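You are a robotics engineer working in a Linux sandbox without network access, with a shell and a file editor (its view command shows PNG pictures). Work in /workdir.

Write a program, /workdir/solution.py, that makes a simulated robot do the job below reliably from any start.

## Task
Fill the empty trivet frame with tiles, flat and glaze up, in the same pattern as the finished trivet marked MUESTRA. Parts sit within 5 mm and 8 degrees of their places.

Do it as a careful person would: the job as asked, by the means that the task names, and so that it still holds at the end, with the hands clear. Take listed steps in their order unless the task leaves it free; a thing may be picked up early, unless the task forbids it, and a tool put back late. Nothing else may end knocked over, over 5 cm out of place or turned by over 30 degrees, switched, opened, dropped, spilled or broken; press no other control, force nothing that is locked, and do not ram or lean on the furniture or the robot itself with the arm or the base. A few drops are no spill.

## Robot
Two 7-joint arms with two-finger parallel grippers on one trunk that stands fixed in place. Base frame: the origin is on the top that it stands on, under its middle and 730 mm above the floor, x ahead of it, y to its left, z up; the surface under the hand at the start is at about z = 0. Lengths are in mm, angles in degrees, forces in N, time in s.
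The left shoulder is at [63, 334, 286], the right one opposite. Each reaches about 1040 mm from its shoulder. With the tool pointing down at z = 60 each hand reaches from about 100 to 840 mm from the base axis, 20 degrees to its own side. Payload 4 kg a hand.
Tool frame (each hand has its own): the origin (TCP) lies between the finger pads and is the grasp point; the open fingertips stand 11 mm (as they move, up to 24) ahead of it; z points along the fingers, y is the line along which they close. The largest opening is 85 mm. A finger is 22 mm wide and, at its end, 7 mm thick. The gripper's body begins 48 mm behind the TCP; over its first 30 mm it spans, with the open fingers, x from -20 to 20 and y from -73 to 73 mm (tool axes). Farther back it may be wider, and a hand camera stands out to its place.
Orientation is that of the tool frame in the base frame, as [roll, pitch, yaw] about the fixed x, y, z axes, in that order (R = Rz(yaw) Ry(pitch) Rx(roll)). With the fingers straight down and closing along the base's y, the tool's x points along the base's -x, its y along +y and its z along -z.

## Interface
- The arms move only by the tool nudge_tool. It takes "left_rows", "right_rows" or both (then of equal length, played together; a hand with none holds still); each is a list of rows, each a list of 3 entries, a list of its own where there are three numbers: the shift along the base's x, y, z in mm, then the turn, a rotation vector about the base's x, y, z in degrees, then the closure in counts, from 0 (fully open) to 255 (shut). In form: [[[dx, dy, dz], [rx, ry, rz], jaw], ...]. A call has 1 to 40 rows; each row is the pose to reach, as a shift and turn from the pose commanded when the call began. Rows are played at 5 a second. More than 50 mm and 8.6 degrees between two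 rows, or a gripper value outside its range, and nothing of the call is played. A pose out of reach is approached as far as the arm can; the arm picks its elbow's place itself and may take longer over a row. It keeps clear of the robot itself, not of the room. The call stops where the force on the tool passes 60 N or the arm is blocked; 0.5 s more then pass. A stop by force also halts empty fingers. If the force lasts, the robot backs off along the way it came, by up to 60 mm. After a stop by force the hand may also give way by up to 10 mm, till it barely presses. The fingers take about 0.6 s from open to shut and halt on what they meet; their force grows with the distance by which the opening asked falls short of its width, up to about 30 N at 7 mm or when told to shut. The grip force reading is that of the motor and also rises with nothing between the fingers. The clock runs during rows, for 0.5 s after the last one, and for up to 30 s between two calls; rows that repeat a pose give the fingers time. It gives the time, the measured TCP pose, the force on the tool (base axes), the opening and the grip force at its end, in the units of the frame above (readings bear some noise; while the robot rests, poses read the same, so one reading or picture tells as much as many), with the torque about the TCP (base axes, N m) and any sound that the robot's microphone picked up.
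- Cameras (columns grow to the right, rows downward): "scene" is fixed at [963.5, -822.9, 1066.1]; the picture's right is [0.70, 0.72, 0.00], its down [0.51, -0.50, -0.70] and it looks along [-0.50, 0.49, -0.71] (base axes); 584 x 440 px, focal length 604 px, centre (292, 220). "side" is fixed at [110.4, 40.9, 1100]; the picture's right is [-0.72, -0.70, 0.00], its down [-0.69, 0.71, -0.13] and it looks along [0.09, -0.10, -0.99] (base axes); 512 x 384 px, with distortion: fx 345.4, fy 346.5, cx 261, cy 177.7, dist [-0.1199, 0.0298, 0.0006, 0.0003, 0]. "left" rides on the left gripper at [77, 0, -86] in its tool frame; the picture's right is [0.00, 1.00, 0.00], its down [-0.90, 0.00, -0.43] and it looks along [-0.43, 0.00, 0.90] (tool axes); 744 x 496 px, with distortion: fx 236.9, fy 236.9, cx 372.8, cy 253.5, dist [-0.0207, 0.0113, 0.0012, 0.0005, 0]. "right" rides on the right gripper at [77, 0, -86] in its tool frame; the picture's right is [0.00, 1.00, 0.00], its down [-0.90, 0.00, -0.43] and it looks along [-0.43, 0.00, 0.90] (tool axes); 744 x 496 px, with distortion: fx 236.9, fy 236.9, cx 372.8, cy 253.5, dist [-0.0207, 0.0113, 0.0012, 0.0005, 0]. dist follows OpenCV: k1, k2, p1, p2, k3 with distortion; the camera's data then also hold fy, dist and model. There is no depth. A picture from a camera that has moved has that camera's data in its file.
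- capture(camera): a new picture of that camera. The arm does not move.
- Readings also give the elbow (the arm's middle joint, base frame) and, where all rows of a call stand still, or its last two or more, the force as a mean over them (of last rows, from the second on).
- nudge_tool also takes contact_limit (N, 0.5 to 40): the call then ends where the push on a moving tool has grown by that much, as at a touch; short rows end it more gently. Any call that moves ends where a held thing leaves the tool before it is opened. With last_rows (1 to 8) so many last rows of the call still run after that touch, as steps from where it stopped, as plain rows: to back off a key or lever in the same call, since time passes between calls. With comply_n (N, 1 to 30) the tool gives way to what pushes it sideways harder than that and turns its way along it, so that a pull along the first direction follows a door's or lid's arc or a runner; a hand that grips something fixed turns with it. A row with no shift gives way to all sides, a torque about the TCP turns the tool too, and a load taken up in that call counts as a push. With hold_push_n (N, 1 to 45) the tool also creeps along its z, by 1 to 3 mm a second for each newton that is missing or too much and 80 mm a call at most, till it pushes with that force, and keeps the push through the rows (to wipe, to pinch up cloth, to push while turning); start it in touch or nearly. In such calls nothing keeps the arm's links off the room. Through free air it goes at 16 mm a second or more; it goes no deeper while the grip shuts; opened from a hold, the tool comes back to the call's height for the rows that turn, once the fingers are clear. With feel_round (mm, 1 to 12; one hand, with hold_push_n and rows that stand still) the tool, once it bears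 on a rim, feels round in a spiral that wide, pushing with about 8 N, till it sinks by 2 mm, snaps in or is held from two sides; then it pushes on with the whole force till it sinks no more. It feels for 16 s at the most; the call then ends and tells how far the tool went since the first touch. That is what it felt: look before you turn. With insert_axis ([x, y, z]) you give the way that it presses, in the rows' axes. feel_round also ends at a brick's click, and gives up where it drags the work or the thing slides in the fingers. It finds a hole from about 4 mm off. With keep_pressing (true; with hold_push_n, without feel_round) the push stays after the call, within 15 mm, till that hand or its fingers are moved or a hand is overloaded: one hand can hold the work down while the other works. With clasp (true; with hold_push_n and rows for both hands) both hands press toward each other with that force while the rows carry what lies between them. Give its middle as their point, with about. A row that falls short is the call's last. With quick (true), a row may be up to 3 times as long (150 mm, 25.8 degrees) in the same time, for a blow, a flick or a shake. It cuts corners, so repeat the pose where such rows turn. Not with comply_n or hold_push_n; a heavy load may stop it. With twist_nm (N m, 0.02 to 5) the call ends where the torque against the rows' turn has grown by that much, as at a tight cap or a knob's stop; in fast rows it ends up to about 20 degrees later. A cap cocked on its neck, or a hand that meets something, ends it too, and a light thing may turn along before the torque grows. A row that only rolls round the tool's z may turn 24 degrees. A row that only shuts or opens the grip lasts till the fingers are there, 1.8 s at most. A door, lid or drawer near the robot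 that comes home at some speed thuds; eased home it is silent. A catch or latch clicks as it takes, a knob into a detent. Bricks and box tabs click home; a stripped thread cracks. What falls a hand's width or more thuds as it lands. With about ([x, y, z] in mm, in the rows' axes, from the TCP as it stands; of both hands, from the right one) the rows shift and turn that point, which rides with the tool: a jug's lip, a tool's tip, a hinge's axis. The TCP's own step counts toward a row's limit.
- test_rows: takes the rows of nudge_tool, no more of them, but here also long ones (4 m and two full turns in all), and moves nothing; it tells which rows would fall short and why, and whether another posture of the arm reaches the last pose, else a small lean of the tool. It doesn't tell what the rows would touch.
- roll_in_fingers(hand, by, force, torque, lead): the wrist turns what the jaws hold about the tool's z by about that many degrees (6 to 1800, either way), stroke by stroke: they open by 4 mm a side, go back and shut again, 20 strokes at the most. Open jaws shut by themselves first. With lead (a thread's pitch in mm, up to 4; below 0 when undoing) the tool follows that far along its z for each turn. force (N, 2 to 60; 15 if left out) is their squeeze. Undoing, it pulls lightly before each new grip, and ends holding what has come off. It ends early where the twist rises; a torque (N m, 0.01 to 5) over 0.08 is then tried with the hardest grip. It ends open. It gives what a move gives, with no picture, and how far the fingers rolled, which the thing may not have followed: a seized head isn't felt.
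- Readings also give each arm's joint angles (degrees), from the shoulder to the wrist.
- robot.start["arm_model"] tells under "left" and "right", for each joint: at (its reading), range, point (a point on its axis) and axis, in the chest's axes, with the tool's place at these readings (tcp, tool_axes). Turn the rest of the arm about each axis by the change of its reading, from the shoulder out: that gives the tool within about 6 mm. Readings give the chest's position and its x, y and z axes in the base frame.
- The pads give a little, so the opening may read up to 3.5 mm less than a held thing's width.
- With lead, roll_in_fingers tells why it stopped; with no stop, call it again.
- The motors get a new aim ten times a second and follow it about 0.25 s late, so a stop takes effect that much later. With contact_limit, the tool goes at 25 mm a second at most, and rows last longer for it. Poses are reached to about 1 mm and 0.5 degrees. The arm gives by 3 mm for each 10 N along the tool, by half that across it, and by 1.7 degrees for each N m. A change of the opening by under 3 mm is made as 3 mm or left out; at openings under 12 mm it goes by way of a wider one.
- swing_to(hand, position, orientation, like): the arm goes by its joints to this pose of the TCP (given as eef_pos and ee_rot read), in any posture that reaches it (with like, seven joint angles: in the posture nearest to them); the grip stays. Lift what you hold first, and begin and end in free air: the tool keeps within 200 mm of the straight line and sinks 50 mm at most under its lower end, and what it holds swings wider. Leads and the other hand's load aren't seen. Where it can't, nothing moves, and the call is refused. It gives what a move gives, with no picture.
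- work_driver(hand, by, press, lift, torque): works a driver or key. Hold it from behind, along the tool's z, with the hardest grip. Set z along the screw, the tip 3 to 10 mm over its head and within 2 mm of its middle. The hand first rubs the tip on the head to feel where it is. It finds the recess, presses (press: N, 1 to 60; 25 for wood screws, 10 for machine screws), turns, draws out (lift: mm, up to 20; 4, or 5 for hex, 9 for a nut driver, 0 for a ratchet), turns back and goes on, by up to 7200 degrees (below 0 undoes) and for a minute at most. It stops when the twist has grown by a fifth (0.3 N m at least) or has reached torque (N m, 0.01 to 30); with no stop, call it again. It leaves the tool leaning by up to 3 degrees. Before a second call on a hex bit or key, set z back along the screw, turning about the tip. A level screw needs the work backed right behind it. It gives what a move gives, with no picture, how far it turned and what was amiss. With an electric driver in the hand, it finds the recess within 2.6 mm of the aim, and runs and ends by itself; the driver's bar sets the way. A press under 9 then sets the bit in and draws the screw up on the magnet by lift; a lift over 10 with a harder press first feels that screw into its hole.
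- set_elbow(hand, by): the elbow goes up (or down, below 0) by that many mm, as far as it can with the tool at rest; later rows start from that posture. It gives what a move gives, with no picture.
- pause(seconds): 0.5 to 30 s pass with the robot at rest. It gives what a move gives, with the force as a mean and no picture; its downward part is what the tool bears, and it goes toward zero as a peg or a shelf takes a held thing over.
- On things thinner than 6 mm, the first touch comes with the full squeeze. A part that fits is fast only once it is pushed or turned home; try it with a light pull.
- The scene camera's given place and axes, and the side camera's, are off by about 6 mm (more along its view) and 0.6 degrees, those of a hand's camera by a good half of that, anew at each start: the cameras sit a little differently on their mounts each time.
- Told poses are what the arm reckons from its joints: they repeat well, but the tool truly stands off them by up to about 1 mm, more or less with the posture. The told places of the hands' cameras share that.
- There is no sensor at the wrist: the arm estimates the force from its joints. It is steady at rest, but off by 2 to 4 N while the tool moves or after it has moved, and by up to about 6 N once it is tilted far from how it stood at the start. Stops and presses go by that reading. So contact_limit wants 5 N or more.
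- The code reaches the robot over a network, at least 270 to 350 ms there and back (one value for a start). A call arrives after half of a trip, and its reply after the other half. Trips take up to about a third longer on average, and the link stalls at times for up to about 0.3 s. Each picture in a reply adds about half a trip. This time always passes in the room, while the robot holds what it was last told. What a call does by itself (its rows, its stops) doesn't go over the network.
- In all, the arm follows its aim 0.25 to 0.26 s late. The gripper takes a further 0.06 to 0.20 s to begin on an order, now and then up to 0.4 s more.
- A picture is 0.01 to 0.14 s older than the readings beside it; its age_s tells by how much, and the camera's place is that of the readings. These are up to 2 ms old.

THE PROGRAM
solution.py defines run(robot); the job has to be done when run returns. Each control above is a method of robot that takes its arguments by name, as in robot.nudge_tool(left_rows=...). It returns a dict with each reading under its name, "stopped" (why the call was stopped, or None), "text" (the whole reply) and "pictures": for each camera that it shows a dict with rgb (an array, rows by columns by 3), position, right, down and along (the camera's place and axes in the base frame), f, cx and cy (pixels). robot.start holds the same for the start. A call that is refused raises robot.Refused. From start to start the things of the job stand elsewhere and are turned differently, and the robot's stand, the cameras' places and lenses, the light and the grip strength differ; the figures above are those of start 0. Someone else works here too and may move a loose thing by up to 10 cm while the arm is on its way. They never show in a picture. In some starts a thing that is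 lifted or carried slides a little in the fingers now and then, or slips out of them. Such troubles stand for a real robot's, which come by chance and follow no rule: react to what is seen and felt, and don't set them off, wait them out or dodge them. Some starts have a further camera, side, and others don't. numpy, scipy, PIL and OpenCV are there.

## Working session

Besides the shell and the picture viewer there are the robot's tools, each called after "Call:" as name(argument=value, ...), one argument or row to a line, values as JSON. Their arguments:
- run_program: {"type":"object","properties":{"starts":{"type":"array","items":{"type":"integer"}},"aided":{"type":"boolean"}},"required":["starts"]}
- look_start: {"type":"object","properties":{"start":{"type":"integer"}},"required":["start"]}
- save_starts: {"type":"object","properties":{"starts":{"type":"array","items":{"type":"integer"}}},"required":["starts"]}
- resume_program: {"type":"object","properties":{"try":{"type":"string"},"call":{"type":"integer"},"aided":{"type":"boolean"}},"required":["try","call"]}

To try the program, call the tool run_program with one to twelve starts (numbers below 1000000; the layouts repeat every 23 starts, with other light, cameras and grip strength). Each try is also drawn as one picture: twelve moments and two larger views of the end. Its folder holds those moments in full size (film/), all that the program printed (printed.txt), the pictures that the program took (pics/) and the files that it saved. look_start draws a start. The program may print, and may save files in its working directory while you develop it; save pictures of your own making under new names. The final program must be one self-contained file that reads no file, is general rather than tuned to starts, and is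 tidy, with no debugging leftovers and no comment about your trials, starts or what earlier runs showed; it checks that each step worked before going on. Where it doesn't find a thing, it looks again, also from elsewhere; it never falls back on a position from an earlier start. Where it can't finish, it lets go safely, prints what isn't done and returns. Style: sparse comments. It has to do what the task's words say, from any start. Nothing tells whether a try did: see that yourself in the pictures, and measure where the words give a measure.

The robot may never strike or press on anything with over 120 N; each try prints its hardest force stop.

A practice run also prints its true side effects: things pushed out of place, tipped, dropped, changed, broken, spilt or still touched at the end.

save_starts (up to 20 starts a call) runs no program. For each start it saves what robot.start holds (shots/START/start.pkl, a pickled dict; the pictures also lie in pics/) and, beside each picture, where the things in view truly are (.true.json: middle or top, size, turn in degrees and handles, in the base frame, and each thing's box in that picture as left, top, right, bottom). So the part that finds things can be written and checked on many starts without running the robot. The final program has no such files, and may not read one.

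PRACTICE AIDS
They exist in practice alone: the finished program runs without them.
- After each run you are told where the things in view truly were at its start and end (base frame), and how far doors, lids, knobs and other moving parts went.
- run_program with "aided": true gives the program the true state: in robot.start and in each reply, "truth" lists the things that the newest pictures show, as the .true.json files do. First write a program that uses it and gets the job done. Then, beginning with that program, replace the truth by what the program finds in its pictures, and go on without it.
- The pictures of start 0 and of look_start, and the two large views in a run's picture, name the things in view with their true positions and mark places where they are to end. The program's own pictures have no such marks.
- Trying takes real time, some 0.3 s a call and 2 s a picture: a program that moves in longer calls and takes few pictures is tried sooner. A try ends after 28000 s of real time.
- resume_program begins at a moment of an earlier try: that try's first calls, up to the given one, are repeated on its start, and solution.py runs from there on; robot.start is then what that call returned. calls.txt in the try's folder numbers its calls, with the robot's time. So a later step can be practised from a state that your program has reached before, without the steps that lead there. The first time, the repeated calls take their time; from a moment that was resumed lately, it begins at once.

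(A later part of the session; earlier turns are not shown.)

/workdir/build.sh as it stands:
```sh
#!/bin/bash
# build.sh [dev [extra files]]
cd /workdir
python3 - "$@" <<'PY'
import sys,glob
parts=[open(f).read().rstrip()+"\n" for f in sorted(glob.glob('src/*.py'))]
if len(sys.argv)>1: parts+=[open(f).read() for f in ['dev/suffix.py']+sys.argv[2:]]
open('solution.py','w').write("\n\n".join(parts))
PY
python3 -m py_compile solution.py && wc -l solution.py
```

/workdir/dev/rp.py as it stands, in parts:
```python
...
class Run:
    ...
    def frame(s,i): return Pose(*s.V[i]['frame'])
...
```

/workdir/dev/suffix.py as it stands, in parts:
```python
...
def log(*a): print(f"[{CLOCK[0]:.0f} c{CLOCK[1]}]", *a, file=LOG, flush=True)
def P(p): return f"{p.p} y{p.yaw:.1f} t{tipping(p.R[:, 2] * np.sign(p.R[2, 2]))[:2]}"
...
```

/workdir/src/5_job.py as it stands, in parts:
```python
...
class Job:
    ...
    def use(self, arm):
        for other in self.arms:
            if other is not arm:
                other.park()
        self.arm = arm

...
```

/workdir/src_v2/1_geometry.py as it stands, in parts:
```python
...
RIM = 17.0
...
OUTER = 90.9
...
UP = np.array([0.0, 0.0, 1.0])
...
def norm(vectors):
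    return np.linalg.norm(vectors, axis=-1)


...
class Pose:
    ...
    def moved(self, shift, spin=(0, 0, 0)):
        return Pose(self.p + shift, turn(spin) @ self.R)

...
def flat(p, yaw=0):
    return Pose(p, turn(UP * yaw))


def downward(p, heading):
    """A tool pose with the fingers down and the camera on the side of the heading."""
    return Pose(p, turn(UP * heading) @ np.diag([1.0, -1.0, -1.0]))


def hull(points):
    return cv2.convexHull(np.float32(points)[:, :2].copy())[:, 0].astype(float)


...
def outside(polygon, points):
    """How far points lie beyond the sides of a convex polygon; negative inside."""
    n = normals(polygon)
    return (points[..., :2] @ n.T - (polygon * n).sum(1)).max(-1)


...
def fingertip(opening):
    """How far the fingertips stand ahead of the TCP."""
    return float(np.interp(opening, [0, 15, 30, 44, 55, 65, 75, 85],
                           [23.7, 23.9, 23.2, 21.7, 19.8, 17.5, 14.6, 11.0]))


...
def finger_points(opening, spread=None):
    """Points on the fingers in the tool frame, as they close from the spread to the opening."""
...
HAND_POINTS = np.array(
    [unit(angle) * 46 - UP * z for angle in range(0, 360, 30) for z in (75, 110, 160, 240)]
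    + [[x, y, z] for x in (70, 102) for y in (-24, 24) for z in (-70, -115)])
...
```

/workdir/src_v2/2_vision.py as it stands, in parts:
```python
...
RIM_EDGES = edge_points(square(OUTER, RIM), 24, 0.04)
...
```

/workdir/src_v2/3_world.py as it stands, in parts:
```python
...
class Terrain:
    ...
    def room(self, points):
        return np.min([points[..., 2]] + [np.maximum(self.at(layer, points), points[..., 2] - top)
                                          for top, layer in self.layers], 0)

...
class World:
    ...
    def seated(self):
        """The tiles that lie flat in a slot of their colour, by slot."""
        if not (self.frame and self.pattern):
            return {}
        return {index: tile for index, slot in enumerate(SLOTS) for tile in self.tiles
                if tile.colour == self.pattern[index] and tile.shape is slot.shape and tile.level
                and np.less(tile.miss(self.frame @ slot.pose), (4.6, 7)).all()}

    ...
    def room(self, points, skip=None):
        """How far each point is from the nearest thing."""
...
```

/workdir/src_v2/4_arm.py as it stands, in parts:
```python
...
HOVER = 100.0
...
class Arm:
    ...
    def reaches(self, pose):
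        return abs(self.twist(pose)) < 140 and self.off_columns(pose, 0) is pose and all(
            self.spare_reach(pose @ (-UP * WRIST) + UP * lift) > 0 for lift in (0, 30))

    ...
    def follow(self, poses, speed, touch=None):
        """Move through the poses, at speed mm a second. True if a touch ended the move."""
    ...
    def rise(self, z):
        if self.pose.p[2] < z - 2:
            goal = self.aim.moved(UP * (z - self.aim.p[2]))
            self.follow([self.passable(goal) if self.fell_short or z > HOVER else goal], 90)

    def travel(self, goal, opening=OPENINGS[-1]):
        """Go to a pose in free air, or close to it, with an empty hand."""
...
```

View /workdir/runs/034_start105/film.png

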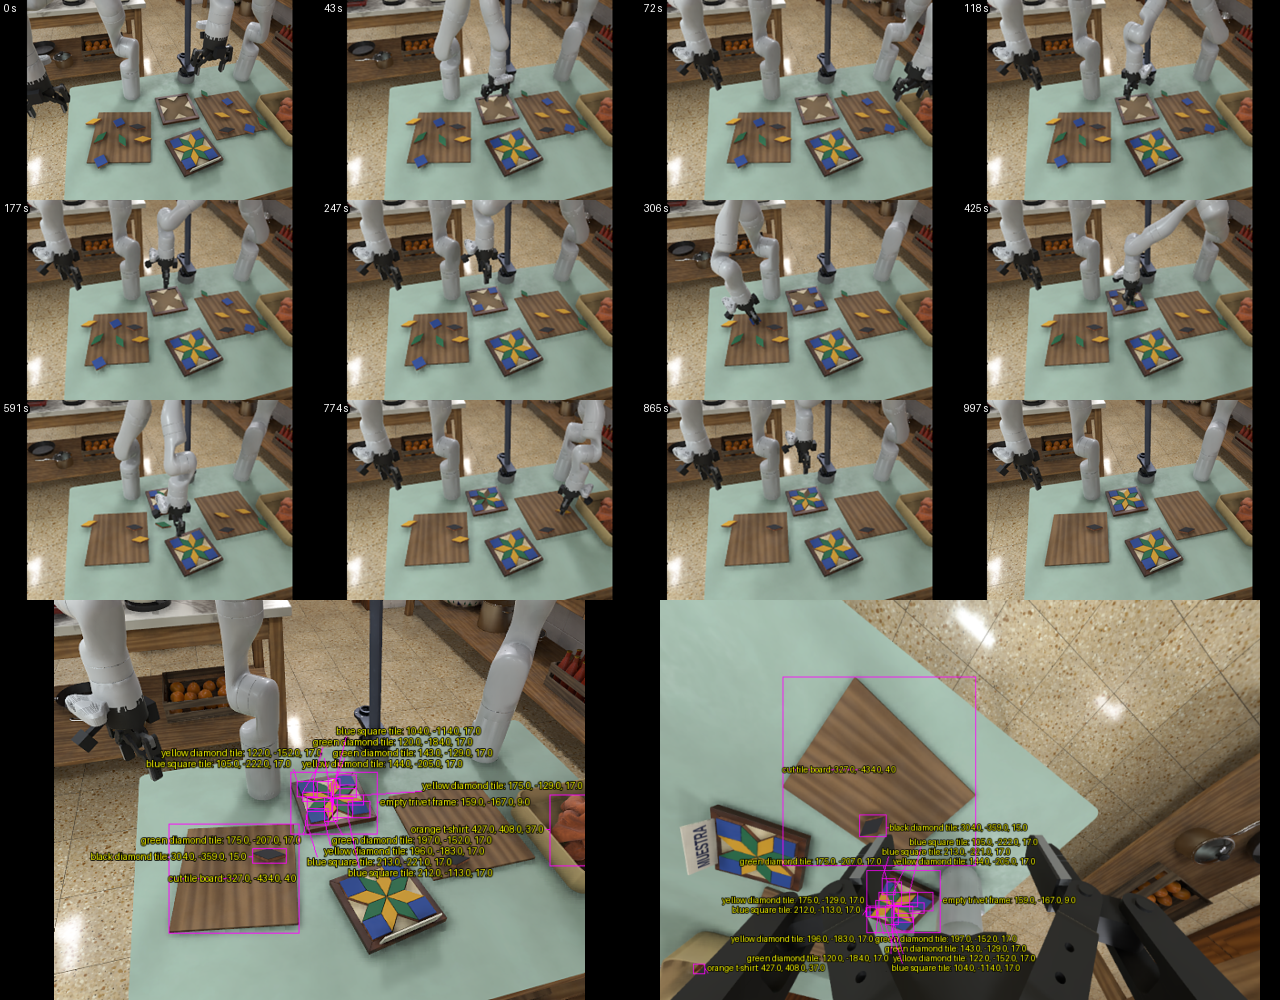

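```bash
cd /workdir && cat src/1_geometry.py; sed -n 276,326p src/5_job.py
```

```text
"""Fill the empty trivet frame with tiles in the pattern of the sample.

The hand cameras find the frame, the sample and the tiles by fitting their edges. The
squares and every other diamond go in first, close to the walls, which leaves the play
of the joints to the last four diamonds. Lengths are in mm, angles in degrees.
"""
import copy
import itertools
from collections import Counter, namedtuple
from contextlib import suppress
from functools import lru_cache

import cv2
import numpy as np
from scipy.ndimage import gaussian_filter1d
from scipy.spatial.transform import Rotation

PITCH = 44.0  # side of a place in the star
JOINT = 1.2
THICK = 14.0
GLAZE = 1.0
BEVEL = 1.2
BOARD = 8.0
FLOOR = 10.0
RIM = 17.0
LABEL = 58.0
STANDING = 46.0  # the tilt from which a tile counts as being on its edge
INNER = 75.7  # half widths of a trivet
OUTER = 90.9
APEX = PITCH + JOINT * 0.5 ** 0.5
UP = np.array([0.0, 0.0, 1.0])


# ---------------------------------------------------------------- geometry

def unit(angle):
    return np.array([np.cos(np.radians(angle)), np.sin(np.radians(angle)), 0.0])


def bearing(vector):
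    return np.degrees(np.arctan2(vector[1], vector[0]))


def wrap(angle, period=360):
    return (angle + period / 2) % period - period / 2


def nearest(values, value):
    return min(values, key=lambda other: abs(other - value))


def turn(vector):
    return cv2.Rodrigues(np.radians(np.asarray(vector, float)))[0]


def rotvec(matrix):
    return Rotation.from_matrix(matrix).as_rotvec(degrees=True)


def norm(vectors):
    return np.linalg.norm(vectors, axis=-1)


def tipping(axis):
    """The rotation vector that tips the vertical onto the axis."""
    side = np.array([-axis[1], axis[0], 0.0])
    return side / (norm(side) + 1e-12) * np.degrees(np.arctan2(norm(side), axis[2]))


class Pose:
    def __init__(self, p=(0, 0, 0), R=np.eye(3)):
        self.p, self.R = np.array(p, float), np.array(R, float)

    def __matmul__(self, other):
        if isinstance(other, Pose):
            return Pose(self @ other.p, self.R @ other.R)
        return np.asarray(other, float) @ self.R.T + self.p

    def inv(self):
        return Pose(-self.p @ self.R, self.R.T)

    def moved(self, shift, spin=(0, 0, 0)):
        return Pose(self.p + shift, turn(spin) @ self.R)

    def levelled(self, z):
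        return flat([self.p[0], self.p[1], z], self.yaw)

    @property
    def yaw(self):
        return bearing(self.R[:, 0])

    @property
    def tilt(self):
        return np.degrees(np.arccos(min(1.0, abs(self.R[2, 2]))))


def flat(p, yaw=0):
    return Pose(p, turn(UP * yaw))


def downward(p, heading):
    """A tool pose with the fingers down and the camera on the side of the heading."""
    return Pose(p, turn(UP * heading) @ np.diag([1.0, -1.0, -1.0]))


def hull(points):
    return cv2.convexHull(np.float32(points)[:, :2].copy())[:, 0].astype(float)


def area(outline):
    return cv2.contourArea(np.float32(outline[:, :2]))


def normals(polygon):
    sides = np.roll(polygon, -1, 0) - polygon
    return np.c_[sides[:, 1], -sides[:, 0]] / (norm(sides)[:, None] + 1e-9)


def outside(polygon, points):
    """How far points lie beyond the sides of a convex polygon; negative inside."""
    n = normals(polygon)
    return (points[..., :2] @ n.T - (polygon * n).sum(1)).max(-1)


def gap(a, b, shifts):
    """The gap between two convex polygons for each shift of the first."""
    n = np.vstack([normals(a), -normals(b)])
    return ((b @ n.T).min(0) - (a @ n.T).max(0) - shifts @ n.T).max(-1)


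def edge_points(corners, count, margin, sides=None):
    """Points along the sides of an anticlockwise polygon, and the sides' directions."""
    points, along = [], []
    for i in sides or range(len(corners)):
        side = corners[(i + 1) % len(corners)] - corners[i]
        points += [corners[i] + side * t for t in np.linspace(margin, 1 - margin, count)]
        along += [side / norm(side)] * count
    return np.array(points), np.array(along)


class Shape:
    """A tile's form. The origin is the middle of the glaze."""

    def __init__(self, name, angle):
        half = np.radians(angle / 2)
        self.name = name
        self.width = PITCH * np.sin(2 * half) - JOINT
        long, short = self.width / 2 / np.sin(half), self.width / 2 / np.cos(half)
        self.corners = np.array([[long, 0, 0], [0, short, 0], [-long, 0, 0], [0, -short, 0]])
        self.solid = np.vstack([self.corners, self.corners - UP * THICK])
        self.points, self.along = edge_points(self.corners, 10, 0.14)
        self.face = np.vstack([self.points[::2] * 0.7, self.points[::4] * 0.35])
        self.period = 90 if angle == 90 else 180
        self.grips = [(side * angle / 2 + flip, self.width)
                      for side in (1, -1) for flip in (0, 180)]
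        if angle < 90:
            self.grips += [(90, 2 * long), (-90, 2 * long)]

    def patches(self):
        """Small pieces of all six faces: their middles, and their normals times their areas."""
        middles, areas = [], []
        for corner, *ends in ((0, 1, 3), (4, 7, 5), (0, 4, 1), (1, 5, 2), (2, 6, 3), (3, 7, 0)):
            sides = self.solid[ends] - self.solid[corner]
            counts = np.ceil(norm(sides) / 5).astype(int)
            steps = sides / counts[:, None]
            middles.extend(self.solid[corner] + (np.argwhere(np.ones(counts)) + 0.5) @ steps)
            areas += [np.cross(*steps)] * counts.prod()
        middles = np.array(middles)
        middles[:, :2] *= np.interp(middles[:, 2:], [-THICK, -8], [1 - 2 * BEVEL / self.width, 1])
        return middles, np.array(areas)


DIAMOND, SQUARE = Shape("diamond", 45), Shape("square", 90)


def square(half, z):
    return np.array([unit(45 + 90 * i) * half * 2 ** 0.5 + UP * z for i in range(4)])


QUARTERS = [flat([0, 0, 0], 90 * i) for i in range(4)]
TRIANGLES = [q @ [[APEX, 0, RIM], [INNER, APEX - INNER, RIM], [INNER, INNER - APEX, RIM]]
             for q in QUARTERS]
WALLS = TRIANGLES + [q @ [[x, y, RIM] for x in (INNER, OUTER) for y in (-OUTER, OUTER)]
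                     for q in QUARTERS]

Slot = namedtuple("Slot", "shape pose aim stage")
Grip = namedtuple("Grip", "angle width spread depth shift lean roll")


def make_slots():
    slots = []
    for quarter in QUARTERS:
        for stage, (shape, angle, radius, snug) in enumerate([
                (SQUARE, 45, PITCH * (1 + 0.5 ** 0.5), [1.0, 1.0, 0]),
                (DIAMOND, 22.5, PITCH * np.cos(np.pi / 8), [1.5, 0.1, 0]),
                (DIAMOND, 67.5, PITCH * np.cos(np.pi / 8), [0.5, -0.2, 0])]):
            pose = flat(unit(angle) * radius + UP * (FLOOR + THICK), angle)
            slots.append(Slot(shape, quarter @ pose, quarter @ pose.moved(snug), stage))
    return slots


SLOTS = make_slots()


def fingertip(opening):
    """How far the fingertips stand ahead of the TCP."""
    return float(np.interp(opening, [0, 15, 30, 44, 55, 65, 75, 85],
                           [23.7, 23.9, 23.2, 21.7, 19.8, 17.5, 14.6, 11.0]))


def finger_sections(opening):
    """Cuts through one finger from the tip back: tool z, half width, inner y, outer y."""
    tip, half = fingertip(opening), opening / 2
    return [(tip, 11, half, half + 7), (tip - 20, 11, half, half + 10),
            (tip - 38, 13, half, half + 14), (tip - 46, 14, 0.9 * half, half + 31),
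            (-50, 20, 0.6 * half, 47 + 0.6 * half), (-70, 20, 0, 62 + 0.2 * half)]


@lru_cache(None)
def finger_points(opening, spread=None):
    """Points on the fingers in the tool frame, as they close from the spread to the opening."""
    cuts = np.array(finger_sections(opening))
    cuts[:, 3] += ((spread or opening) - opening) / 2
    cuts = np.vstack([cuts, (cuts[1:] + cuts[:-1]) / 2])
    return np.array([[x, side * y, z] for (z, width, inner, outer), count
                     in zip(cuts, [9] + [3] * len(cuts)) for side in (1, -1)
                     for x in np.linspace(-width, width, count)
                     for y in np.linspace(outer, inner, count // 2)])


HAND_POINTS = np.array(
    [unit(angle) * 46 - UP * z for angle in range(0, 360, 30) for z in (75, 110, 160, 240)]
    + [[x, y, z] for x in (70, 102) for y in (-24, 24) for z in (-70, -115)])


@lru_cache(None)
def grip_pose(grip):
    """The tool's pose in the tile's coordinates."""
    R = turn(UP * grip.angle) @ turn([grip.roll, 0, 0]) @ turn([0, grip.lean, 0])
    tips = Pose(unit(grip.angle) * grip.shift - UP * grip.depth, R)
    return tips @ downward(UP * fingertip(grip.width), 0)
                    and self.handled[index] < 5 and seated.get(index, tile) is tile):
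                return index
        return None

    def strays(self):
        """Tiles that lie in or over the frame, far from any slot of theirs."""
        opening = hull(self.world.frame @ square(INNER, 0))
        return [tile for tile in self.world.loose() if self.slot_near(tile, 10) is None
                and gap(hull(tile.solid), opening, np.zeros(2)) < 0]

    def plans(self, arms, tiles):
        plans = self.direct_plans(arms, tiles, [0])
        if not plans or plans[0].cost > RELAY:
            plans += self.direct_plans(arms, tiles, [-10, 10]) + self.rough_plans(arms, tiles)
        return cheapest(plans)

    # Handling

    def inspect(self, tile, twist=0):
        """Look at a tile from close by, and from a second side if it does not lie flat."""
        arm, world, place = self.arm, self.world, tile.pose.p
        twist = np.clip(twist, -100, 100)
        view = self.look(arm.viewpoint(place, twist))
        near = [other for other in world.tiles if other.colour == tile.colour
                and norm(other.pose.p - place) < 25 and other.shown_by(view)]
        if tile not in near:
            world.forget(tile)
        if not near:
            raise Setback(f"a {tile.colour} tile is no longer where it was seen")
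        tile = min(near, key=lambda other: norm(other.pose.p - place))
        if not tile.level:
            arm.travel(arm.viewpoint(tile.pose.p, twist - np.copysign(110, twist)))
            tile = world.triangulate(tile, [view, arm.view()])
        if not tile:
            raise Setback("a tile does not lie as it seemed to")
        return tile

    def take(self, plan):
        arm, tile, grip = self.arm, plan.tile, plan.grip
        goal = tile.pose @ grip_pose(grip)
        self.failures.append((arm, goal))
        closing = goal.R[:, 1]
        above = goal.moved((UP - closing * closing[2]) * 28)
        arm.travel(above.moved(UP * max(0, HOVER - 10 - above.p[2])), opening=grip.spread)
        if arm.follow([above, goal], 25, touch=12) and norm(arm.pose.p - goal.p) > 2:
            raise Setback("the fingers met something on their way down")
        arm.settle(goal, 0.7)
        self.world.forget(tile)
        arm.grip(0)
        if abs(arm.opening - grip.width) > (4.5 if plan.aim is None else 2):
            arm.grip(grip.spread)
```

```bash
cd /workdir && cat src/2_vision.py
```

```text
# ---------------------------------------------------------------- vision

COLOURS = ("yellow", "green", "blue", "black")
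TABLE_RGB = np.array([157.0, 178.0, 161.0])
CONTRAST = {"yellow": (0.2, 0.8, -1.1), "green": (-0.7, 1.2, -0.6), "blue": (-0.3, -0.75, 1.1),
            "black": (-1.0, -0.5, 0.9), "rim": (0.3, -0.9, -0.3), "cream": (0.3, 0.4, 0.3)}

Fit = namedtuple("Fit", "pose seen support cost")


def shrink(mask, size):
    return cv2.erode(mask.astype(np.uint8), np.ones((size, size), np.uint8)) > 0


def opened(mask, size):
    return ~shrink(~shrink(mask, size), size)


def closed(mask, size):
    return ~opened(~mask, size)


def outlines(mask):
    found = cv2.findContours(np.uint8(mask), cv2.RETR_EXTERNAL, cv2.CHAIN_APPROX_NONE)[0]
    return [outline[:, 0] for outline in found if len(outline) > 25]


def hsv(rgb):
    return cv2.split(cv2.cvtColor(cv2.GaussianBlur(rgb, (0, 0), 0.7), cv2.COLOR_RGB2HSV))


def balanced(rgb, clear):
    """Scale the channels so that the table, the least red of all pale things, has its colour."""
    smooth = cv2.blur(rgb, (5, 5))[clear][::7]
    pale = smooth[smooth.min(1) > np.maximum(0.68 * smooth.max(1), 60)]
    if len(pale) < 1000:
        return rgb
    redness = pale[:, 0] / pale[:, 1]
    table = pale[redness < np.percentile(redness, 15) + 0.06]
    return rgb * np.float32(TABLE_RGB / np.median(table, axis=0))


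class View:
    """A hand camera's picture, balanced on the table's colour and sorted by material."""

    def __init__(self, picture, tool, opening, mount):
        self.tool, self.cam = tool, tool @ mount
        self.focal = np.array([picture["f"], picture.get("fy", picture["f"])])
        self.centre = np.array([picture["cx"], picture["cy"]])
        self.dist = np.array(picture.get("dist", np.zeros(5)), float)
        self.clear = self.beside_gripper(picture["rgb"].shape[:2], opening)
        self.rgb = balanced(np.float32(picture["rgb"]), self.clear)
        hue, sat, val = hsv(self.rgb)
        greenish = (hue > 85) & (hue < 178)
        reddish = (hue > 8) & (sat * (1 - hue / 60) > 0.3)
        self.masks = {name: mask & self.clear for name, mask in {
            "yellow": (hue > 33) & (hue < 54) & (sat > 0.57) & (val > 75),
            "green": greenish & (sat > 0.31) & (val > 35),
            "blue": (hue > 205) & (hue < 250) & (sat > 0.3) & (val > 50),
            "black": (sat < 0.24) & (val < 90) & ~(greenish & (sat > 0.07)),
            "table": greenish & (sat > 0.05) & (sat <= 0.31) & (val > 60),
            "clay": reddish & (sat < 0.75) & (val > 50),
            "wood": (hue > 23) & (hue < 33) & (sat > 0.18) & (sat < 0.62) & ~reddish,
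        }.items()}

    def beside_gripper(self, size, opening):
        mask = np.ones(size, np.uint8)
        cuts = finger_sections(opening)
        parts = list(zip(cuts, cuts[1:])) + [[(-58, 32, 0, 40), (-70, 32, 0, 40)]]
        for side, part in itertools.product((1, -1), parts):
            self.paint(mask, self.tool @ [[x, side * y, z] for z, width, inner, outer in part
                                          for x in (-width, width) for y in (inner, outer)], 0)
        mask[[0, -1]] = mask[:, [0, -1]] = 0
        return mask > 0

    def within(self, pose):
        """The same picture in the coordinates of the given pose."""
        view = copy.copy(self)
        view.cam, view.tool = pose.inv() @ self.cam, pose.inv() @ self.tool
        return view

    def without(self, solids):
        """The same picture with all that the solids hide masked out."""
        view, mask = copy.copy(self), self.clear.astype(np.uint8)
        for solid in solids:
            self.paint(mask, solid, 0)
        view.clear = mask > 0
        return view

    def paint(self, mask, solid, value):
        pixels = self.project(solid)
        if np.abs(pixels).max() < 2e4:
            cv2.fillConvexPoly(mask, np.int32(hull(pixels).round()), value)

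    def project(self, points):
        q = (points - self.cam.p) @ self.cam.R
        depth = np.maximum(q[..., 2], 1e-3)
        x, y = np.clip(q[..., 0] / depth, -9, 9), np.clip(q[..., 1] / depth, -9, 9)
        k1, k2, p1, p2, k3 = self.dist
        r = x * x + y * y
        gain = 1 + r * (k1 + r * (k2 + r * k3))
        return np.stack([x * gain + 2 * p1 * x * y + p2 * (r + 2 * x * x),
                         y * gain + p1 * (r + 2 * y * y) + 2 * p2 * x * y],
                        -1) * self.focal + self.centre

    def ideal(self, pixels):
        scaled = (np.asarray(pixels, float) - self.centre) / self.focal
        return cv2.undistortPoints(scaled[:, None], np.eye(3), self.dist)[:, 0]

    def on_plane(self, pixels, z):
        rays = np.c_[self.ideal(pixels), np.ones(len(pixels))] @ self.cam.R.T
        return self.cam.p + rays * (z - self.cam.p[2]) / np.minimum(rays[:, 2:], -1e-3)

    def at(self, mask, pixels):
        cols = np.clip(pixels[..., 0].round(), 0, mask.shape[1] - 1).astype(int)
        rows = np.clip(pixels[..., 1].round(), 0, mask.shape[0] - 1).astype(int)
        return mask[rows, cols]

    def sees(self, points):
        return self.at(self.clear, self.project(points))

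    def shows(self, material, points):
        pixels = self.project(points)
        return self.at(self.masks[material], pixels) & self.at(self.clear, pixels)

    def find_edges(self, points, along, material, reach):
        """Seek the material's border across each point: pixels, normals, visible, found."""
        pixels = self.project(points)
        tangent = self.project(points + along * 0.5) - pixels
        tangent /= norm(tangent)[:, None] + 1e-9
        normal = np.c_[-tangent[:, 1], tangent[:, 0]]
        steps = np.arange(-reach - 3.5, reach + 3.6, 0.5)
        line = pixels[:, None] + normal[:, None] * steps[:, None]
        profile = np.mean([cv2.remap(self.rgb, np.float32(line + tangent[:, None] * side), None,
                                     cv2.INTER_LINEAR) for side in (-1.2, 0, 1.2)], axis=0)
        slope = -gaussian_filter1d(profile @ CONTRAST[material], 1.4, axis=1, order=1)
        if material in self.masks:
            slope *= self.at(self.masks[material], line - normal[:, None] * 3)
        index = (slope * (1 - 0.3 * (steps / reach) ** 2))[:, 7:-7].argmax(1) + 7
        rows = np.arange(len(points))
        window = profile[rows[:, None], index[:, None] + np.arange(-7, 7)] ** 1.25 / 4

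        # Unmix the colours, so that neither a dark joint nor a bare flank shifts the edge.
        inner, outer = window[:, :2].mean(1), window[:, -2:].mean(1)
        flank = np.array([60.0, 30.0, 17.0]) * (material in self.masks)
        spread = outer[:, :, None] * outer[:, None] + np.outer(flank, flank) + 80 * np.eye(3)
        weight = np.linalg.solve(spread, (inner - outer)[..., None])
        share = ((window - outer[:, None]) @ weight)[..., 0]
        share /= share[:, :2].mean(1, keepdims=True) + 1e-9
        offset = steps[index] - 3.65 + 0.5 * np.clip(2 * share - 0.5, 0, 1).sum(1)
        edge = pixels + normal * offset[:, None]
        visible = np.all([self.at(self.clear, pixels + side * normal) for side in (-4, 4)], 0)
        return edge, normal, visible, visible & (slope[rows, index] > 2)

    def linearise(self, points, edge, normal, pivot):
        """Edge errors in pixels and their slopes by a shift and a turn about the pivot."""
        pixels = self.project(points)
        nudged = self.project(points[:, None] + 0.01 * np.eye(3)) - pixels[:, None]
        slope = (nudged * normal[:, None]).sum(2) / 0.01
        return (((edge - pixels) * normal).sum(1),
                np.c_[slope, np.radians(np.cross(points - pivot, slope))])


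def facing(view, pose, points, along):
    """Above zero where the flank under an edge is turned toward the camera."""
    sight = pose.inv() @ view.cam.p - points
    return (np.cross(along, UP) * sight).sum(1) / norm(sight)


def tile_edges(shape, colour):
    def edges(view, pose):
        sunk = GLAZE * (facing(view, pose, shape.points, shape.along) > 0)
        return [(shape.points - sunk[:, None] * UP, shape.along, colour)]
    return edges


RIM_EDGES = edge_points(square(OUTER, RIM), 24, 0.04)
TRIANGLE_EDGES = np.concatenate([edge_points(t, 8, 0.18) for t in TRIANGLES], axis=1)
BASE_EDGES = np.concatenate([edge_points(t, 10, 0.25, [1]) for t in TRIANGLES], axis=1)


def trivet_edges(cream):
    def edges(view, pose):
        points, along = RIM_EDGES
        far = facing(view, pose, points, along) < -0.03
        return [(points[far], along[far], "rim"), (*cream, "cream")]
    return edges


def measure(edges, pose, view, reach):
    """The model's points that were found, their pixels and normals, and the visible count."""
    parts, visible = [], 0
    for points, along, material in edges(view, pose):
        if len(points):
            edge, normal, shown, found = view.find_edges(
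                pose @ points, along @ pose.R.T, material, reach)
            parts.append((points[found], edge[found], normal[found]))
            visible += shown.sum()
    return [np.concatenate(column) for column in zip(*parts)] + [visible]


def fit(edges, pose, views, slack, reaches=(5, 2), prior=None):
    """Fit a pose to the edges in the views; slack is how far it may stray from the prior."""
    prior, stiffness = prior or pose, 1 / np.square(slack, dtype=float)
    for reach in reaches:
        found = [measure(edges, pose, view, reach) for view in views]
        for scale in (reach / 2, reach / 3, reach / 5):
            error, slope = (np.concatenate(part) for part in zip(*[
                view.linearise(pose @ points, edge, normal, pose.p)
                for view, (points, edge, normal, _) in zip(views, found)]))
            weighted = slope.T / (1 + (error / scale) ** 2) / 0.4 ** 2
            stray = np.r_[pose.p - prior.p, rotvec(pose.R @ prior.R.T)]
            step = np.linalg.solve(weighted @ slope + np.diag(stiffness),
                                   weighted @ error - stiffness * stray)
            pose = pose.moved(step[:3], step[3:])
    seen = sum(part[3] for part in found)
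    error = np.abs(error - slope @ step)
    misfit = np.minimum(error, 1.2) @ np.minimum(error, 1.2) + 1.44 * (seen - len(error))
    return Fit(pose, seen, (error < 0.9).sum() / max(seen, 1),
               (misfit + 0.16 * stiffness @ (stray + step) ** 2) / max(seen, 1))


def fit_trivet(view, pose, tiles):
    """Refine a trivet's pose; tiles are those in it, in its coordinates."""
    local = view.within(pose).without([tile.solid for tile in tiles])
    own_edges = trivet_edges(TRIANGLE_EDGES[:, local.sees(TRIANGLE_EDGES[0])])

    def edges(view, pose):
        yield from own_edges(view, pose)
        for tile in tiles:
            [(points, along, colour)] = tile_edges(tile.shape, tile.colour)(view, pose @ tile.pose)
            yield tile.pose @ points[::2], along[::2] @ tile.pose.R.T, colour

    return fit(edges, pose, [view], (20, 20, 0.3, 0.1, 0.1, 10), (8, 4, 2))


def find_trivets(view, table):
    """The poses of all trivets in the view, from a template of rim and triangles."""
    cell = 3.0
    steps = np.arange(-450, 451, cell)
    ground = np.dstack(np.meshgrid(steps + view.cam.p[0], steps + view.cam.p[1], [RIM]))
    usable = view.sees(ground) & (outside(table, ground) < 0)
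    light = np.clip((view.at(view.rgb[..., 1], view.project(ground)) - 60) / 80, 0, 1)
    light = np.float32(np.where(usable, light, 0.5))
    patch = np.dstack(np.meshgrid(*[np.arange(-47, 48) * cell] * 2, [0.0]))
    yaws, scores = np.arange(-45, 45, 3), []
    for yaw in yaws:
        local = flat([0, 0, 0], -yaw) @ patch
        far, near = np.abs(local[..., :2]).max(2), np.abs(local[..., :2]).min(2)
        parts = [((far < INNER) & (far - near > APEX), 1.0),
                 ((far > INNER) & (far < OUTER), -1.6), ((far > OUTER) & (far < OUTER + 9), 0.6)]
        kernel = sum(part * weight / part.sum() for part, weight in parts)
        scores.append(cv2.filter2D(light, -1, np.float32(kernel)))
    score, best_yaw = np.max(scores, 0) * usable, yaws[np.argmax(scores, 0)]
    poses = []
    for _ in range(5):
        peak = np.unravel_index(score.argmax(), score.shape)
        if score[peak] < 0.6:
            break
        start = flat(ground[peak] - UP * RIM, best_yaw[peak])
        result = fit(trivet_edges(BASE_EDGES), start, [view], (20, 20, 4, 0.6, 0.6, 10), (8, 4, 2))
        good = result.seen > 50 and result.support > 0.62
        poses += [result.pose.levelled(0)] if good else []
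        score[norm(ground - ground[peak]) < (170 if good else 25)] = 0
    return poses


def read_pattern(view, trivet):
    """The colour in each slot: None where there is no tile, '?' where it is hidden."""
    pattern = []
    for slot in SLOTS:
        face = trivet @ slot.pose @ slot.shape.face
        count, colour = max((view.shows(colour, face).sum(), colour) for colour in COLOURS)
        visible = view.sees(face).sum()
        pattern.append("?" if visible < len(face) / 2 else colour if count > visible / 2 else None)
    return pattern


def blob_corners(outline):
    """The four corners of a parallelogram's outline, anticlockwise as seen."""
    points = hull(outline)
    spans = norm(points[:, None] - points)
    a, b = points[list(np.unravel_index(spans.argmax(), spans.shape))]
    side = (points - a) @ [a[1] - b[1], b[0] - a[0]]
    return np.array([a, points[side.argmax()], b, points[side.argmin()]])


def tile_guesses(view, pixels):
    """The shape with these corners, and its likely poses, level and tilted."""
    ground = view.on_plane(pixels, BOARD + THICK)
    middle, diagonals = ground.mean(0), norm(ground[:2] - ground[2:])
    shape = DIAMOND if diagonals.max() > 1.6 * diagonals.min() else SQUARE
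    first = diagonals.argmax()
    poses = [flat(middle, bearing(ground[first] - ground[first + 2]))]
    ideal = np.ascontiguousarray(view.ideal(np.roll(pixels, -first, 0)))
    for spin in cv2.solvePnPGeneric(shape.corners, ideal, np.eye(3), None,
                                    flags=cv2.SOLVEPNP_IPPE)[1]:
        if np.isfinite(spin).all():
            poses.append(Pose(middle, view.cam.R @ cv2.Rodrigues(spin)[0]))
    return shape, [pose for pose in poses if pose.R[2, 2] > 0.5]


def fit_tile(views, shape, colour, guess, grounds, noise):
    """Fit a tile that rests on one of the grounds; a tilt within the noise counts as none."""
    edges = tile_edges(shape, colour)
    free = fit(edges, guess, views, (8, 8, 6, 15, 15, 10), (7, 4, 2))
    top = THICK + nearest(grounds, free.pose.p[2] - THICK)
    if free.pose.tilt < 14 and -9 < free.pose.p[2] - top < 6:
        level = fit(edges, free.pose.levelled(top), views, (8, 8, 1e-3, 1e-3, 1e-3, 10), (5, 2))
        if level.cost < free.cost + 0.03 or free.pose.tilt < noise:
            return level._replace(pose=level.pose.levelled(top))
    lowest = (free.pose @ shape.solid)[:, 2].min()
    rise, sight = nearest(grounds, lowest) - lowest, views[0].cam.p - free.pose.p
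    resting = rise > -4 if len(views) == 1 else abs(rise) < 2.5
    return free._replace(pose=free.pose.moved(sight * rise / sight[2])) if resting else free


def fit_solid(views, evidence, shape, point):
    """Find how a tile lies, whichever side is up: its pose, its score and its share of matches.

    The evidence holds, for each view, how well each pixel matches clay and glaze.
    """
    random = np.random.default_rng(0)
    middles, areas = shape.patches()
    glazed, middles = middles[:, 2] == 0, middles + UP * THICK / 2

    def rate(places, axes):
        points = places[:, None] + middles @ axes.swapaxes(1, 2)
        outward = areas @ axes.swapaxes(1, 2)
        score = total = 0
        for view, image in zip(views, evidence):
            sight = view.cam.p - points
            weight = (outward * sight).sum(2).clip(0) / norm(sight) ** 3
            match = view.at(image, view.project(points))
            score += (weight * np.where(glazed, match[..., 1], match[..., 0])).sum(1)
            total += weight.sum(1)
        return score, score / total

    places = point + random.normal(0, 5, (3000, 3))
    axes = Rotation.from_quat(random.normal(size=(3000, 4))).as_matrix()
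    for count, step in ((80, 4), (30, 2.5), (10, 1.5), (3, 0.7), (1, 0.3)):
        best = np.argsort(-rate(places, axes)[0])[:count]
        places, axes = places[best], axes[best]
        scales = np.tile(np.arange(16) / 12, count)[:, None]
        for _ in range(6):
            noise = random.normal(0, step, (count * 16, 6)) * scales
            spins = Rotation.from_rotvec(3 * noise[:, 3:], degrees=True).as_matrix()
            places, axes = places.repeat(16, 0) + noise[:, :3], spins @ axes.repeat(16, 0)
            best = rate(places, axes)[0].reshape(count, 16).argmax(1) + 16 * np.arange(count)
            places, axes = places[best], axes[best]
    return (Pose(places[0], axes[0]) @ Pose(UP * THICK / 2), *np.ravel(rate(places, axes)))


def calibrate(mount, views, frame):
    """Refine a camera's mount from several views of the empty frame. None if they disagree."""
    start, edges = mount, trivet_edges(TRIANGLE_EDGES)
    jitter = np.diag(np.square([0.3] * 3 + [0.12] * 3))
    stiffness = 1 / np.square([3] * 3 + [0.4] * 3 + [20, 20, 0.1, 0.02, 0.02, 10])
    for _ in range(3):
        matrix, vector, misses = np.diag(stiffness), np.zeros(12), []
        vector[:6] = -stiffness[:6] * np.r_[mount.p - start.p, rotvec(mount.R @ start.R.T)]
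        for view in views:
            view.cam = view.tool @ mount
            own = fit(edges, frame, [view], (9, 9, 5, 1, 1, 3), (12, 5, 2))
            if own.support < 0.6 or own.seen < 50:
                continue
            misses.append(norm(own.pose.p - frame.p))
            points, edge, normal, _ = measure(edges, own.pose, view, 2)
            keep = np.abs(view.linearise(own.pose @ points, edge, normal, frame.p)[0]) < 0.6
            line = (frame @ points[keep], edge[keep], normal[keep])
            error, by_camera = view.linearise(*line, view.cam.p)
            slope = np.c_[-by_camera @ np.kron(np.eye(2), view.tool.R),
                          view.linearise(*line, frame.p)[1]]
            noise = 0.4 ** 2 * np.eye(len(error)) + by_camera @ jitter @ by_camera.T
            weighted = np.linalg.solve(noise, slope).T
            matrix, vector = matrix + weighted @ slope, vector + weighted @ error
        steps = np.linalg.solve(matrix, vector).reshape(2, 2, 3)
        mount, frame = mount.moved(*steps[0]), frame.moved(*steps[1]).levelled(0)
    return mount if len(misses) >= max(3, len(views) - 1) and max(misses) < 2.5 else None
```

```bash
cd /workdir && cat > /tmp/x2.py <<'E'
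_advance = Job.advance
def advance(job):
    w = job.world
    if not getattr(job, "pushed", 0) and not job.arm.held and len(w.seated()) >= (5 if w.frame.yaw > 0 else 9):
        job.pushed = 1
        opts = []
        for q in range(4):
            F = flat(w.frame.p, w.frame.yaw + 90 * q)
            rim = F @ (RIM_EDGES[0] - UP * (RIM - 4))
            for L in (20, 30, 40):
                sh = -F.R[:, 0] * L
                ahead = w.room((rim + sh)[outside(hull(rim), rim + sh) > 6]).min()
                for arm in job.arms:
                    for h in (-90, 90):
                        first = F @ downward(np.array([OUTER + 12, 10, 11]) + UP * fingertip(0), h)
                        if arm.reaches(first) and arm.reaches(first.moved(sh)) and w.room(first @ np.vstack([finger_points(0), HAND_POINTS])).min() > 2 and ahead > 0:
                            opts.append((-L + (arm is not job.arm), arm, first, sh))
        if opts:
            _, arm, first, sh = min(opts, key=lambda o: o[0]); job.use(arm)
            print("PUSH", P(w.frame), sh, len(w.seated()), CLOCK); log("PUSH")
            arm.travel(first.moved(UP * 45), opening=0); arm.follow([first], 25, touch=12)
            arm.follow([first.moved(sh * (1 + 5 / norm(sh))), first.moved(sh)], 15, touch=25)
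            arm.rise(HOVER)
        else: print("no push")
    return _advance(job)
Job.advance = advance
E
./build.sh dev /tmp/x2.py
```

```text
1993 solution.py
```

Call:
run_program(
  starts=[100,101,103,107],
)

```text
start 100: the program ran to its end; ended at 0 s after 0 calls; force stops 0; side effects: none; picture: runs/035_start100/film.png
truly, at the start (base frame, mm): empty trivet frame middle [238.0, -251.0, 9.0], turned -93.0 degrees; green diamond tile middle [172.0, -81.0, 14.0], turned -30.0 degrees; yellow diamond tile middle [436.0, -385.0, 15.0], turned -146.0 degrees; green diamond tile middle [402.0, -638.0, 15.0], turned -83.0 degrees; yellow diamond tile middle [351.0, -53.0, 15.0], turned -95.0 degrees; green diamond tile middle [321.0, 103.0, 15.0], turned -101.0 degrees; yellow diamond tile middle [211.0, -497.0, 15.0], turned 0.0 degrees; green diamond tile middle [354.0, -425.0, 15.0], turned 80.0 degrees; yellow diamond tile middle [283.0, -30.0, 15.0], turned -77.0 degrees; blue square tile middle [249.0, 90.0, 15.0], turned -30.0 degrees; blue square tile middle [392.0, 109.0, 15.0], turned -140.0 degrees; blue square tile middle [97.0, -563.0, 7.0], turned -161.0 degrees; blue square tile middle [442.0, -467.0, 15.0], turned -177.0 degrees; cut tile board middle [326.0, -514.0, 4.0], turned -86.0 degrees; black diamond tile middle [423.0, -53.0, 15.0], turned -97.0 degrees; finished trivet middle [503.0, -228.0, 28.0], turned -92.0 degrees
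truly, at the end (base frame, mm): empty trivet frame middle [238.0, -251.0, 9.0], turned -93.0 degrees; green diamond tile middle [172.0, -81.0, 14.0], turned -30.0 degrees; yellow diamond tile middle [436.0, -385.0, 15.0], turned -146.0 degrees; green diamond tile middle [402.0, -638.0, 15.0], turned -83.0 degrees; yellow diamond tile middle [351.0, -53.0, 15.0], turned -95.0 degrees; green diamond tile middle [321.0, 103.0, 15.0], turned -101.0 degrees; yellow diamond tile middle [211.0, -497.0, 15.0], turned 0.0 degrees; green diamond tile middle [354.0, -425.0, 15.0], turned 80.0 degrees; yellow diamond tile middle [283.0, -30.0, 15.0], turned -77.0 degrees; blue square tile middle [249.0, 90.0, 15.0], turned -30.0 degrees; blue square tile middle [392.0, 109.0, 15.0], turned -140.0 degrees; blue square tile middle [97.0, -563.0, 7.0], turned -161.0 degrees; blue square tile middle [442.0, -467.0, 15.0], turned -177.0 degrees; cut tile board middle [326.0, -514.0, 4.0], turned -86.0 degrees; black diamond tile middle [423.0, -53.0, 15.0], turned -97.0 degrees; finished trivet middle [503.0, -228.0, 28.0], turned -92.0 degrees
Traceback (most recent call last):
  File "solution.py", line 1961, in run
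    done = job.work(); job.withdraw(); print("Done" if done else ("NOT DONE", job.missing()))
  File "solution.py", line 1868, in work
    if self.advance():
       ~~~~~~~~~~~~^^
  File "solution.py", line 1971, in advance
    if not getattr(job, "pushed", 0) and not job.arm.held and len(w.seated()) >= (5 if w.frame.yaw > 0 else 9):
                                                                                       ^^^^^^^^^^^
AttributeError: 'NoneType' object has no attribute 'yaw'
Traceback (most recent call last):
  File "solution.py", line 1961, in run
    done = job.work(); job.withdraw(); print("Done" if done else ("NOT DONE", job.missing()))
  File "solution.py", line 1868, in work
    if self.advance():
       ~~~~~~~~~~~~^^
  File "solution.py", line 1971, in advance
    if not getattr(job, "pushed", 0) and not job.arm.held and len(w.seated()) >= (5 if w.frame.yaw > 0 else 9):
                                                                                       ^^^^^^^^^^^
AttributeError: 'NoneType' object has no attribute 'yaw'

start 101: the program ran to its end; ended at 0 s after 0 calls; force stops 0; side effects: none; picture: runs/035_start101/film.png
truly, at the start (base frame, mm): empty trivet frame middle [276.0, -252.0, 9.0], turned -84.0 degrees; green diamond tile middle [195.0, -81.0, 15.0], turned -113.0 degrees; yellow diamond tile middle [423.0, -401.0, 15.0], turned -175.0 degrees; green diamond tile middle [439.0, -499.0, 15.0], turned -177.0 degrees; yellow diamond tile middle [375.0, 89.0, 15.0], turned -1.0 degrees; green diamond tile middle [294.0, 113.0, 15.0], turned 68.0 degrees; yellow diamond tile middle [59.0, -528.0, 7.0], turned -44.0 degrees; green diamond tile middle [316.0, -597.0, 15.0], turned 99.0 degrees; yellow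 diamond tile middle [279.0, -53.0, 15.0], turned -97.0 degrees; blue square tile middle [217.0, 85.0, 15.0], turned 111.0 degrees; blue square tile middle [463.0, 49.0, 13.0], turned 172.0 degrees; blue square tile middle [220.0, -634.0, 15.0], turned 62.0 degrees; blue square tile middle [455.0, -641.0, 13.0], turned 90.0 degrees; black diamond tile middle [423.0, -53.0, 15.0], turned -97.0 degrees; black diamond tile middle [279.0, -437.0, 15.0], turned -96.0 degrees; cut tile board middle [315.0, -505.0, 4.0], turned -90.0 degrees
truly, at the end (base frame, mm): empty trivet frame middle [276.0, -252.0, 9.0], turned -84.0 degrees; green diamond tile middle [195.0, -81.0, 15.0], turned -113.0 degrees; yellow diamond tile middle [423.0, -401.0, 15.0], turned -175.0 degrees; green diamond tile middle [439.0, -499.0, 15.0], turned -177.0 degrees; yellow diamond tile middle [375.0, 89.0, 15.0], turned -1.0 degrees; green diamond tile middle [294.0, 113.0, 15.0], turned 68.0 degrees; yellow diamond tile middle [59.0, -528.0, 7.0], turned -44.0 degrees; green diamond tile middle [316.0, -597.0, 15.0], turned 99.0 degrees; yellow diamond tile middle [279.0, -53.0, 15.0], turned -97.0 degrees; blue square tile middle [217.0, 85.0, 15.0], turned 111.0 degrees; blue square tile middle [463.0, 49.0, 13.0], turned 172.0 degrees; blue square tile middle [220.0, -634.0, 15.0], turned 62.0 degrees; blue square tile middle [455.0, -641.0, 13.0], turned 90.0 degrees; black diamond tile middle [423.0, -53.0, 15.0], turned -97.0 degrees; black diamond tile middle [279.0, -437.0, 15.0], turned -96.0 degrees; cut tile board middle [315.0, -505.0, 4.0], turned -90.0 degrees
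Traceback (most recent call last):
  File "solution.py", line 1961, in run
    done = job.work(); job.withdraw(); print("Done" if done else ("NOT DONE", job.missing()))
  File "solution.py", line 1868, in work
    if self.advance():
       ~~~~~~~~~~~~^^
  File "solution.py", line 1971, in advance
    if not getattr(job, "pushed", 0) and not job.arm.held and len(w.seated()) >= (5 if w.frame.yaw > 0 else 9):
                                                                                       ^^^^^^^^^^^
AttributeError: 'NoneType' object has no attribute 'yaw'
Traceback (most recent call last):
  File "solution.py", line 1961, in run
    done = job.work(); job.withdraw(); print("Done" if done else ("NOT DONE", job.missing()))
  File "solution.py", line 1868, in work
    if self.advance():
       ~~~~~~~~~~~~^^
  File "solution.py", line 1971, in advance
    if not getattr(job, "pushed", 0) and not job.arm.held and len(w.seated()) >= (5 if w.frame.yaw > 0 else 9):
                                                                                       ^^^^^^^^^^^
AttributeError: 'NoneType' object has no attribute 'yaw'

start 103: the program ran to its end; ended at 0 s after 0 calls; force stops 0; side effects: none; picture: runs/035_start103/film.png
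truly, at the start (base frame, mm): empty trivet frame middle [286.0, -226.0, 9.0], turned -90.0 degrees; green diamond tile middle [209.0, -35.0, 15.0], turned -123.0 degrees; yellow diamond tile middle [409.0, -462.0, 15.0], turned -135.0 degrees; green diamond tile middle [301.0, -528.0, 15.0], turned -140.0 degrees; yellow diamond tile middle [343.0, -49.0, 15.0], turned -75.0 degrees; green diamond tile middle [308.0, 75.0, 15.0], turned -102.0 degrees; yellow diamond tile middle [229.0, -448.0, 15.0], turned -99.0 degrees; green diamond tile middle [447.0, -635.0, 15.0], turned 136.0 degrees; yellow diamond tile middle [279.0, -53.0, 15.0], turned -97.0 degrees; blue square tile middle [244.0, 109.0, 15.0], turned 168.0 degrees; blue square tile middle [382.0, 35.0, 15.0], turned 23.0 degrees; blue square tile middle [121.0, -536.0, 7.0], turned 86.0 degrees; blue square tile middle [408.0, -559.0, 15.0], turned -95.0 degrees; black diamond tile middle [423.0, -53.0, 15.0], turned -97.0 degrees; star tile board middle [315.0, 15.0, 4.0], turned -90.0 degrees; cut tile board middle [323.0, -499.0, 4.0], turned -97.0 degrees
truly, at the end (base frame, mm): empty trivet frame middle [286.0, -226.0, 9.0], turned -90.0 degrees; green diamond tile middle [209.0, -35.0, 15.0], turned -123.0 degrees; yellow diamond tile middle [409.0, -462.0, 15.0], turned -135.0 degrees; green diamond tile middle [301.0, -528.0, 15.0], turned -140.0 degrees; yellow diamond tile middle [343.0, -49.0, 15.0], turned -75.0 degrees; green diamond tile middle [308.0, 75.0, 15.0], turned -102.0 degrees; yellow diamond tile middle [229.0, -448.0, 15.0], turned -99.0 degrees; green diamond tile middle [447.0, -635.0, 15.0], turned 136.0 degrees; yellow diamond tile middle [279.0, -53.0, 15.0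], turned -97.0 degrees; blue square tile middle [244.0, 109.0, 15.0], turned 168.0 degrees; blue square tile middle [382.0, 35.0, 15.0], turned 23.0 degrees; blue square tile middle [121.0, -536.0, 7.0], turned 86.0 degrees; blue square tile middle [408.0, -559.0, 15.0], turned -95.0 degrees; black diamond tile middle [423.0, -53.0, 15.0], turned -97.0 degrees; star tile board middle [315.0, 15.0, 4.0], turned -90.0 degrees; cut tile board middle [323.0, -499.0, 4.0], turned -97.0 degrees
Traceback (most recent call last):
  File "solution.py", line 1961, in run
    done = job.work(); job.withdraw(); print("Done" if done else ("NOT DONE", job.missing()))
  File "solution.py", line 1868, in work
    if self.advance():
       ~~~~~~~~~~~~^^
  File "solution.py", line 1971, in advance
    if not getattr(job, "pushed", 0) and not job.arm.held and len(w.seated()) >= (5 if w.frame.yaw > 0 else 9):
                                                                                       ^^^^^^^^^^^
AttributeError: 'NoneType' object has no attribute 'yaw'
Traceback (most recent call last):
  File "solution.py", line 1961, in run
    done = job.work(); job.withdraw(); print("Done" if done else ("NOT DONE", job.missing()))
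  File "solution.py", line 1868, in work
    if self.advance():
       ~~~~~~~~~~~~^^
  File "solution.py", line 1971, in advance
    if not getattr(job, "pushed", 0) and not job.arm.held and len(w.seated()) >= (5 if w.frame.yaw > 0 else 9):
                                                                                       ^^^^^^^^^^^
AttributeError: 'NoneType' object has no attribute 'yaw'

start 107: the program ran to its end; ended at 0 s after 0 calls; force stops 0; side effects: none; picture: runs/035_start107/film.png
truly, at the start (base frame, mm): empty trivet frame middle [230.0, -244.0, 9.0], turned -98.0 degrees; green diamond tile middle [217.0, -20.0, 15.0], turned -113.0 degrees; yellow diamond tile middle [279.0, -571.0, 15.0], turned 78.0 degrees; green diamond tile middle [466.0, -637.0, 13.0], turned 144.0 degrees; yellow diamond tile middle [368.0, -95.0, 15.0], turned -95.0 degrees; green diamond tile middle [449.0, 131.0, 15.0], turned -176.0 degrees; yellow diamond tile middle [207.0, -437.0, 15.0], turned -83.0 degrees; green diamond tile middle [428.0, -390.0, 15.0], turned -100.0 degrees; yellow diamond tile middle [293.0, -52.0, 15.0], turned -96.0 degrees; blue square tile middle [239.0, 125.0, 15.0], turned -79.0 degrees; blue square tile middle [379.0, 53.0, 15.0], turned 131.0 degrees; blue square tile middle [206.0, -586.0, 15.0], turned 36.0 degrees; blue square tile middle [383.0, -519.0, 15.0], turned -133.0 degrees; cut tile board middle [315.0, -505.0, 4.0], turned -90.0 degrees; black diamond tile middle [279.0, -437.0, 15.0], turned -96.0 degrees; black diamond tile middle [437.0, -50.0, 15.0], turned -96.0 degrees
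truly, at the end (base frame, mm): empty trivet frame middle [230.0, -244.0, 9.0], turned -98.0 degrees; green diamond tile middle [217.0, -20.0, 15.0], turned -113.0 degrees; yellow diamond tile middle [279.0, -571.0, 15.0], turned 78.0 degrees; green diamond tile middle [466.0, -637.0, 13.0], turned 144.0 degrees; yellow diamond tile middle [368.0, -95.0, 15.0], turned -95.0 degrees; green diamond tile middle [449.0, 131.0, 15.0], turned -176.0 degrees; yellow diamond tile middle [207.0, -437.0, 15.0], turned -83.0 degrees; green diamond tile middle [428.0, -390.0, 15.0], turned -100.0 degrees; yellow diamond tile middle [293.0, -52.0, 15.0], turned -96.0 degrees; blue square tile middle [239.0, 125.0, 15.0], turned -79.0 degrees; blue square tile middle [379.0, 53.0, 15.0], turned 131.0 degrees; blue square tile middle [206.0, -586.0, 15.0], turned 36.0 degrees; blue square tile middle [383.0, -519.0, 15.0], turned -133.0 degrees; cut tile board middle [315.0, -505.0, 4.0], turned -90.0 degrees; black diamond tile middle [279.0, -437.0, 15.0], turned -96.0 degrees; black diamond tile middle [437.0, -50.0, 15.0], turned -96.0 degrees
Traceback (most recent call last):
  File "solution.py", line 1961, in run
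    done = job.work(); job.withdraw(); print("Done" if done else ("NOT DONE", job.missing()))
  File "solution.py", line 1868, in work
    if self.advance():
       ~~~~~~~~~~~~^^
  File "solution.py", line 1971, in advance
    if not getattr(job, "pushed", 0) and not job.arm.held and len(w.seated()) >= (5 if w.frame.yaw > 0 else 9):
                                                                                       ^^^^^^^^^^^
AttributeError: 'NoneType' object has no attribute 'yaw'
Traceback (most recent call last):
  File "solution.py", line 1961, in run
    done = job.work(); job.withdraw(); print("Done" if done else ("NOT DONE", job.missing()))
  File "solution.py", line 1868, in work
    if self.advance():
       ~~~~~~~~~~~~^^
  File "solution.py", line 1971, in advance
    if not getattr(job, "pushed", 0) and not job.arm.held and len(w.seated()) >= (5 if w.frame.yaw > 0 else 9):
                                                                                       ^^^^^^^^^^^
AttributeError: 'NoneType' object has no attribute 'yaw'
```

```bash
cd /workdir && sed -i 's/if not getattr(job, "pushed", 0) and/if w.frame and not getattr(job, "pushed", 0) and/' /tmp/x2.py && ./build.sh dev /tmp/x2.py
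```

```text
1993 solution.py
```

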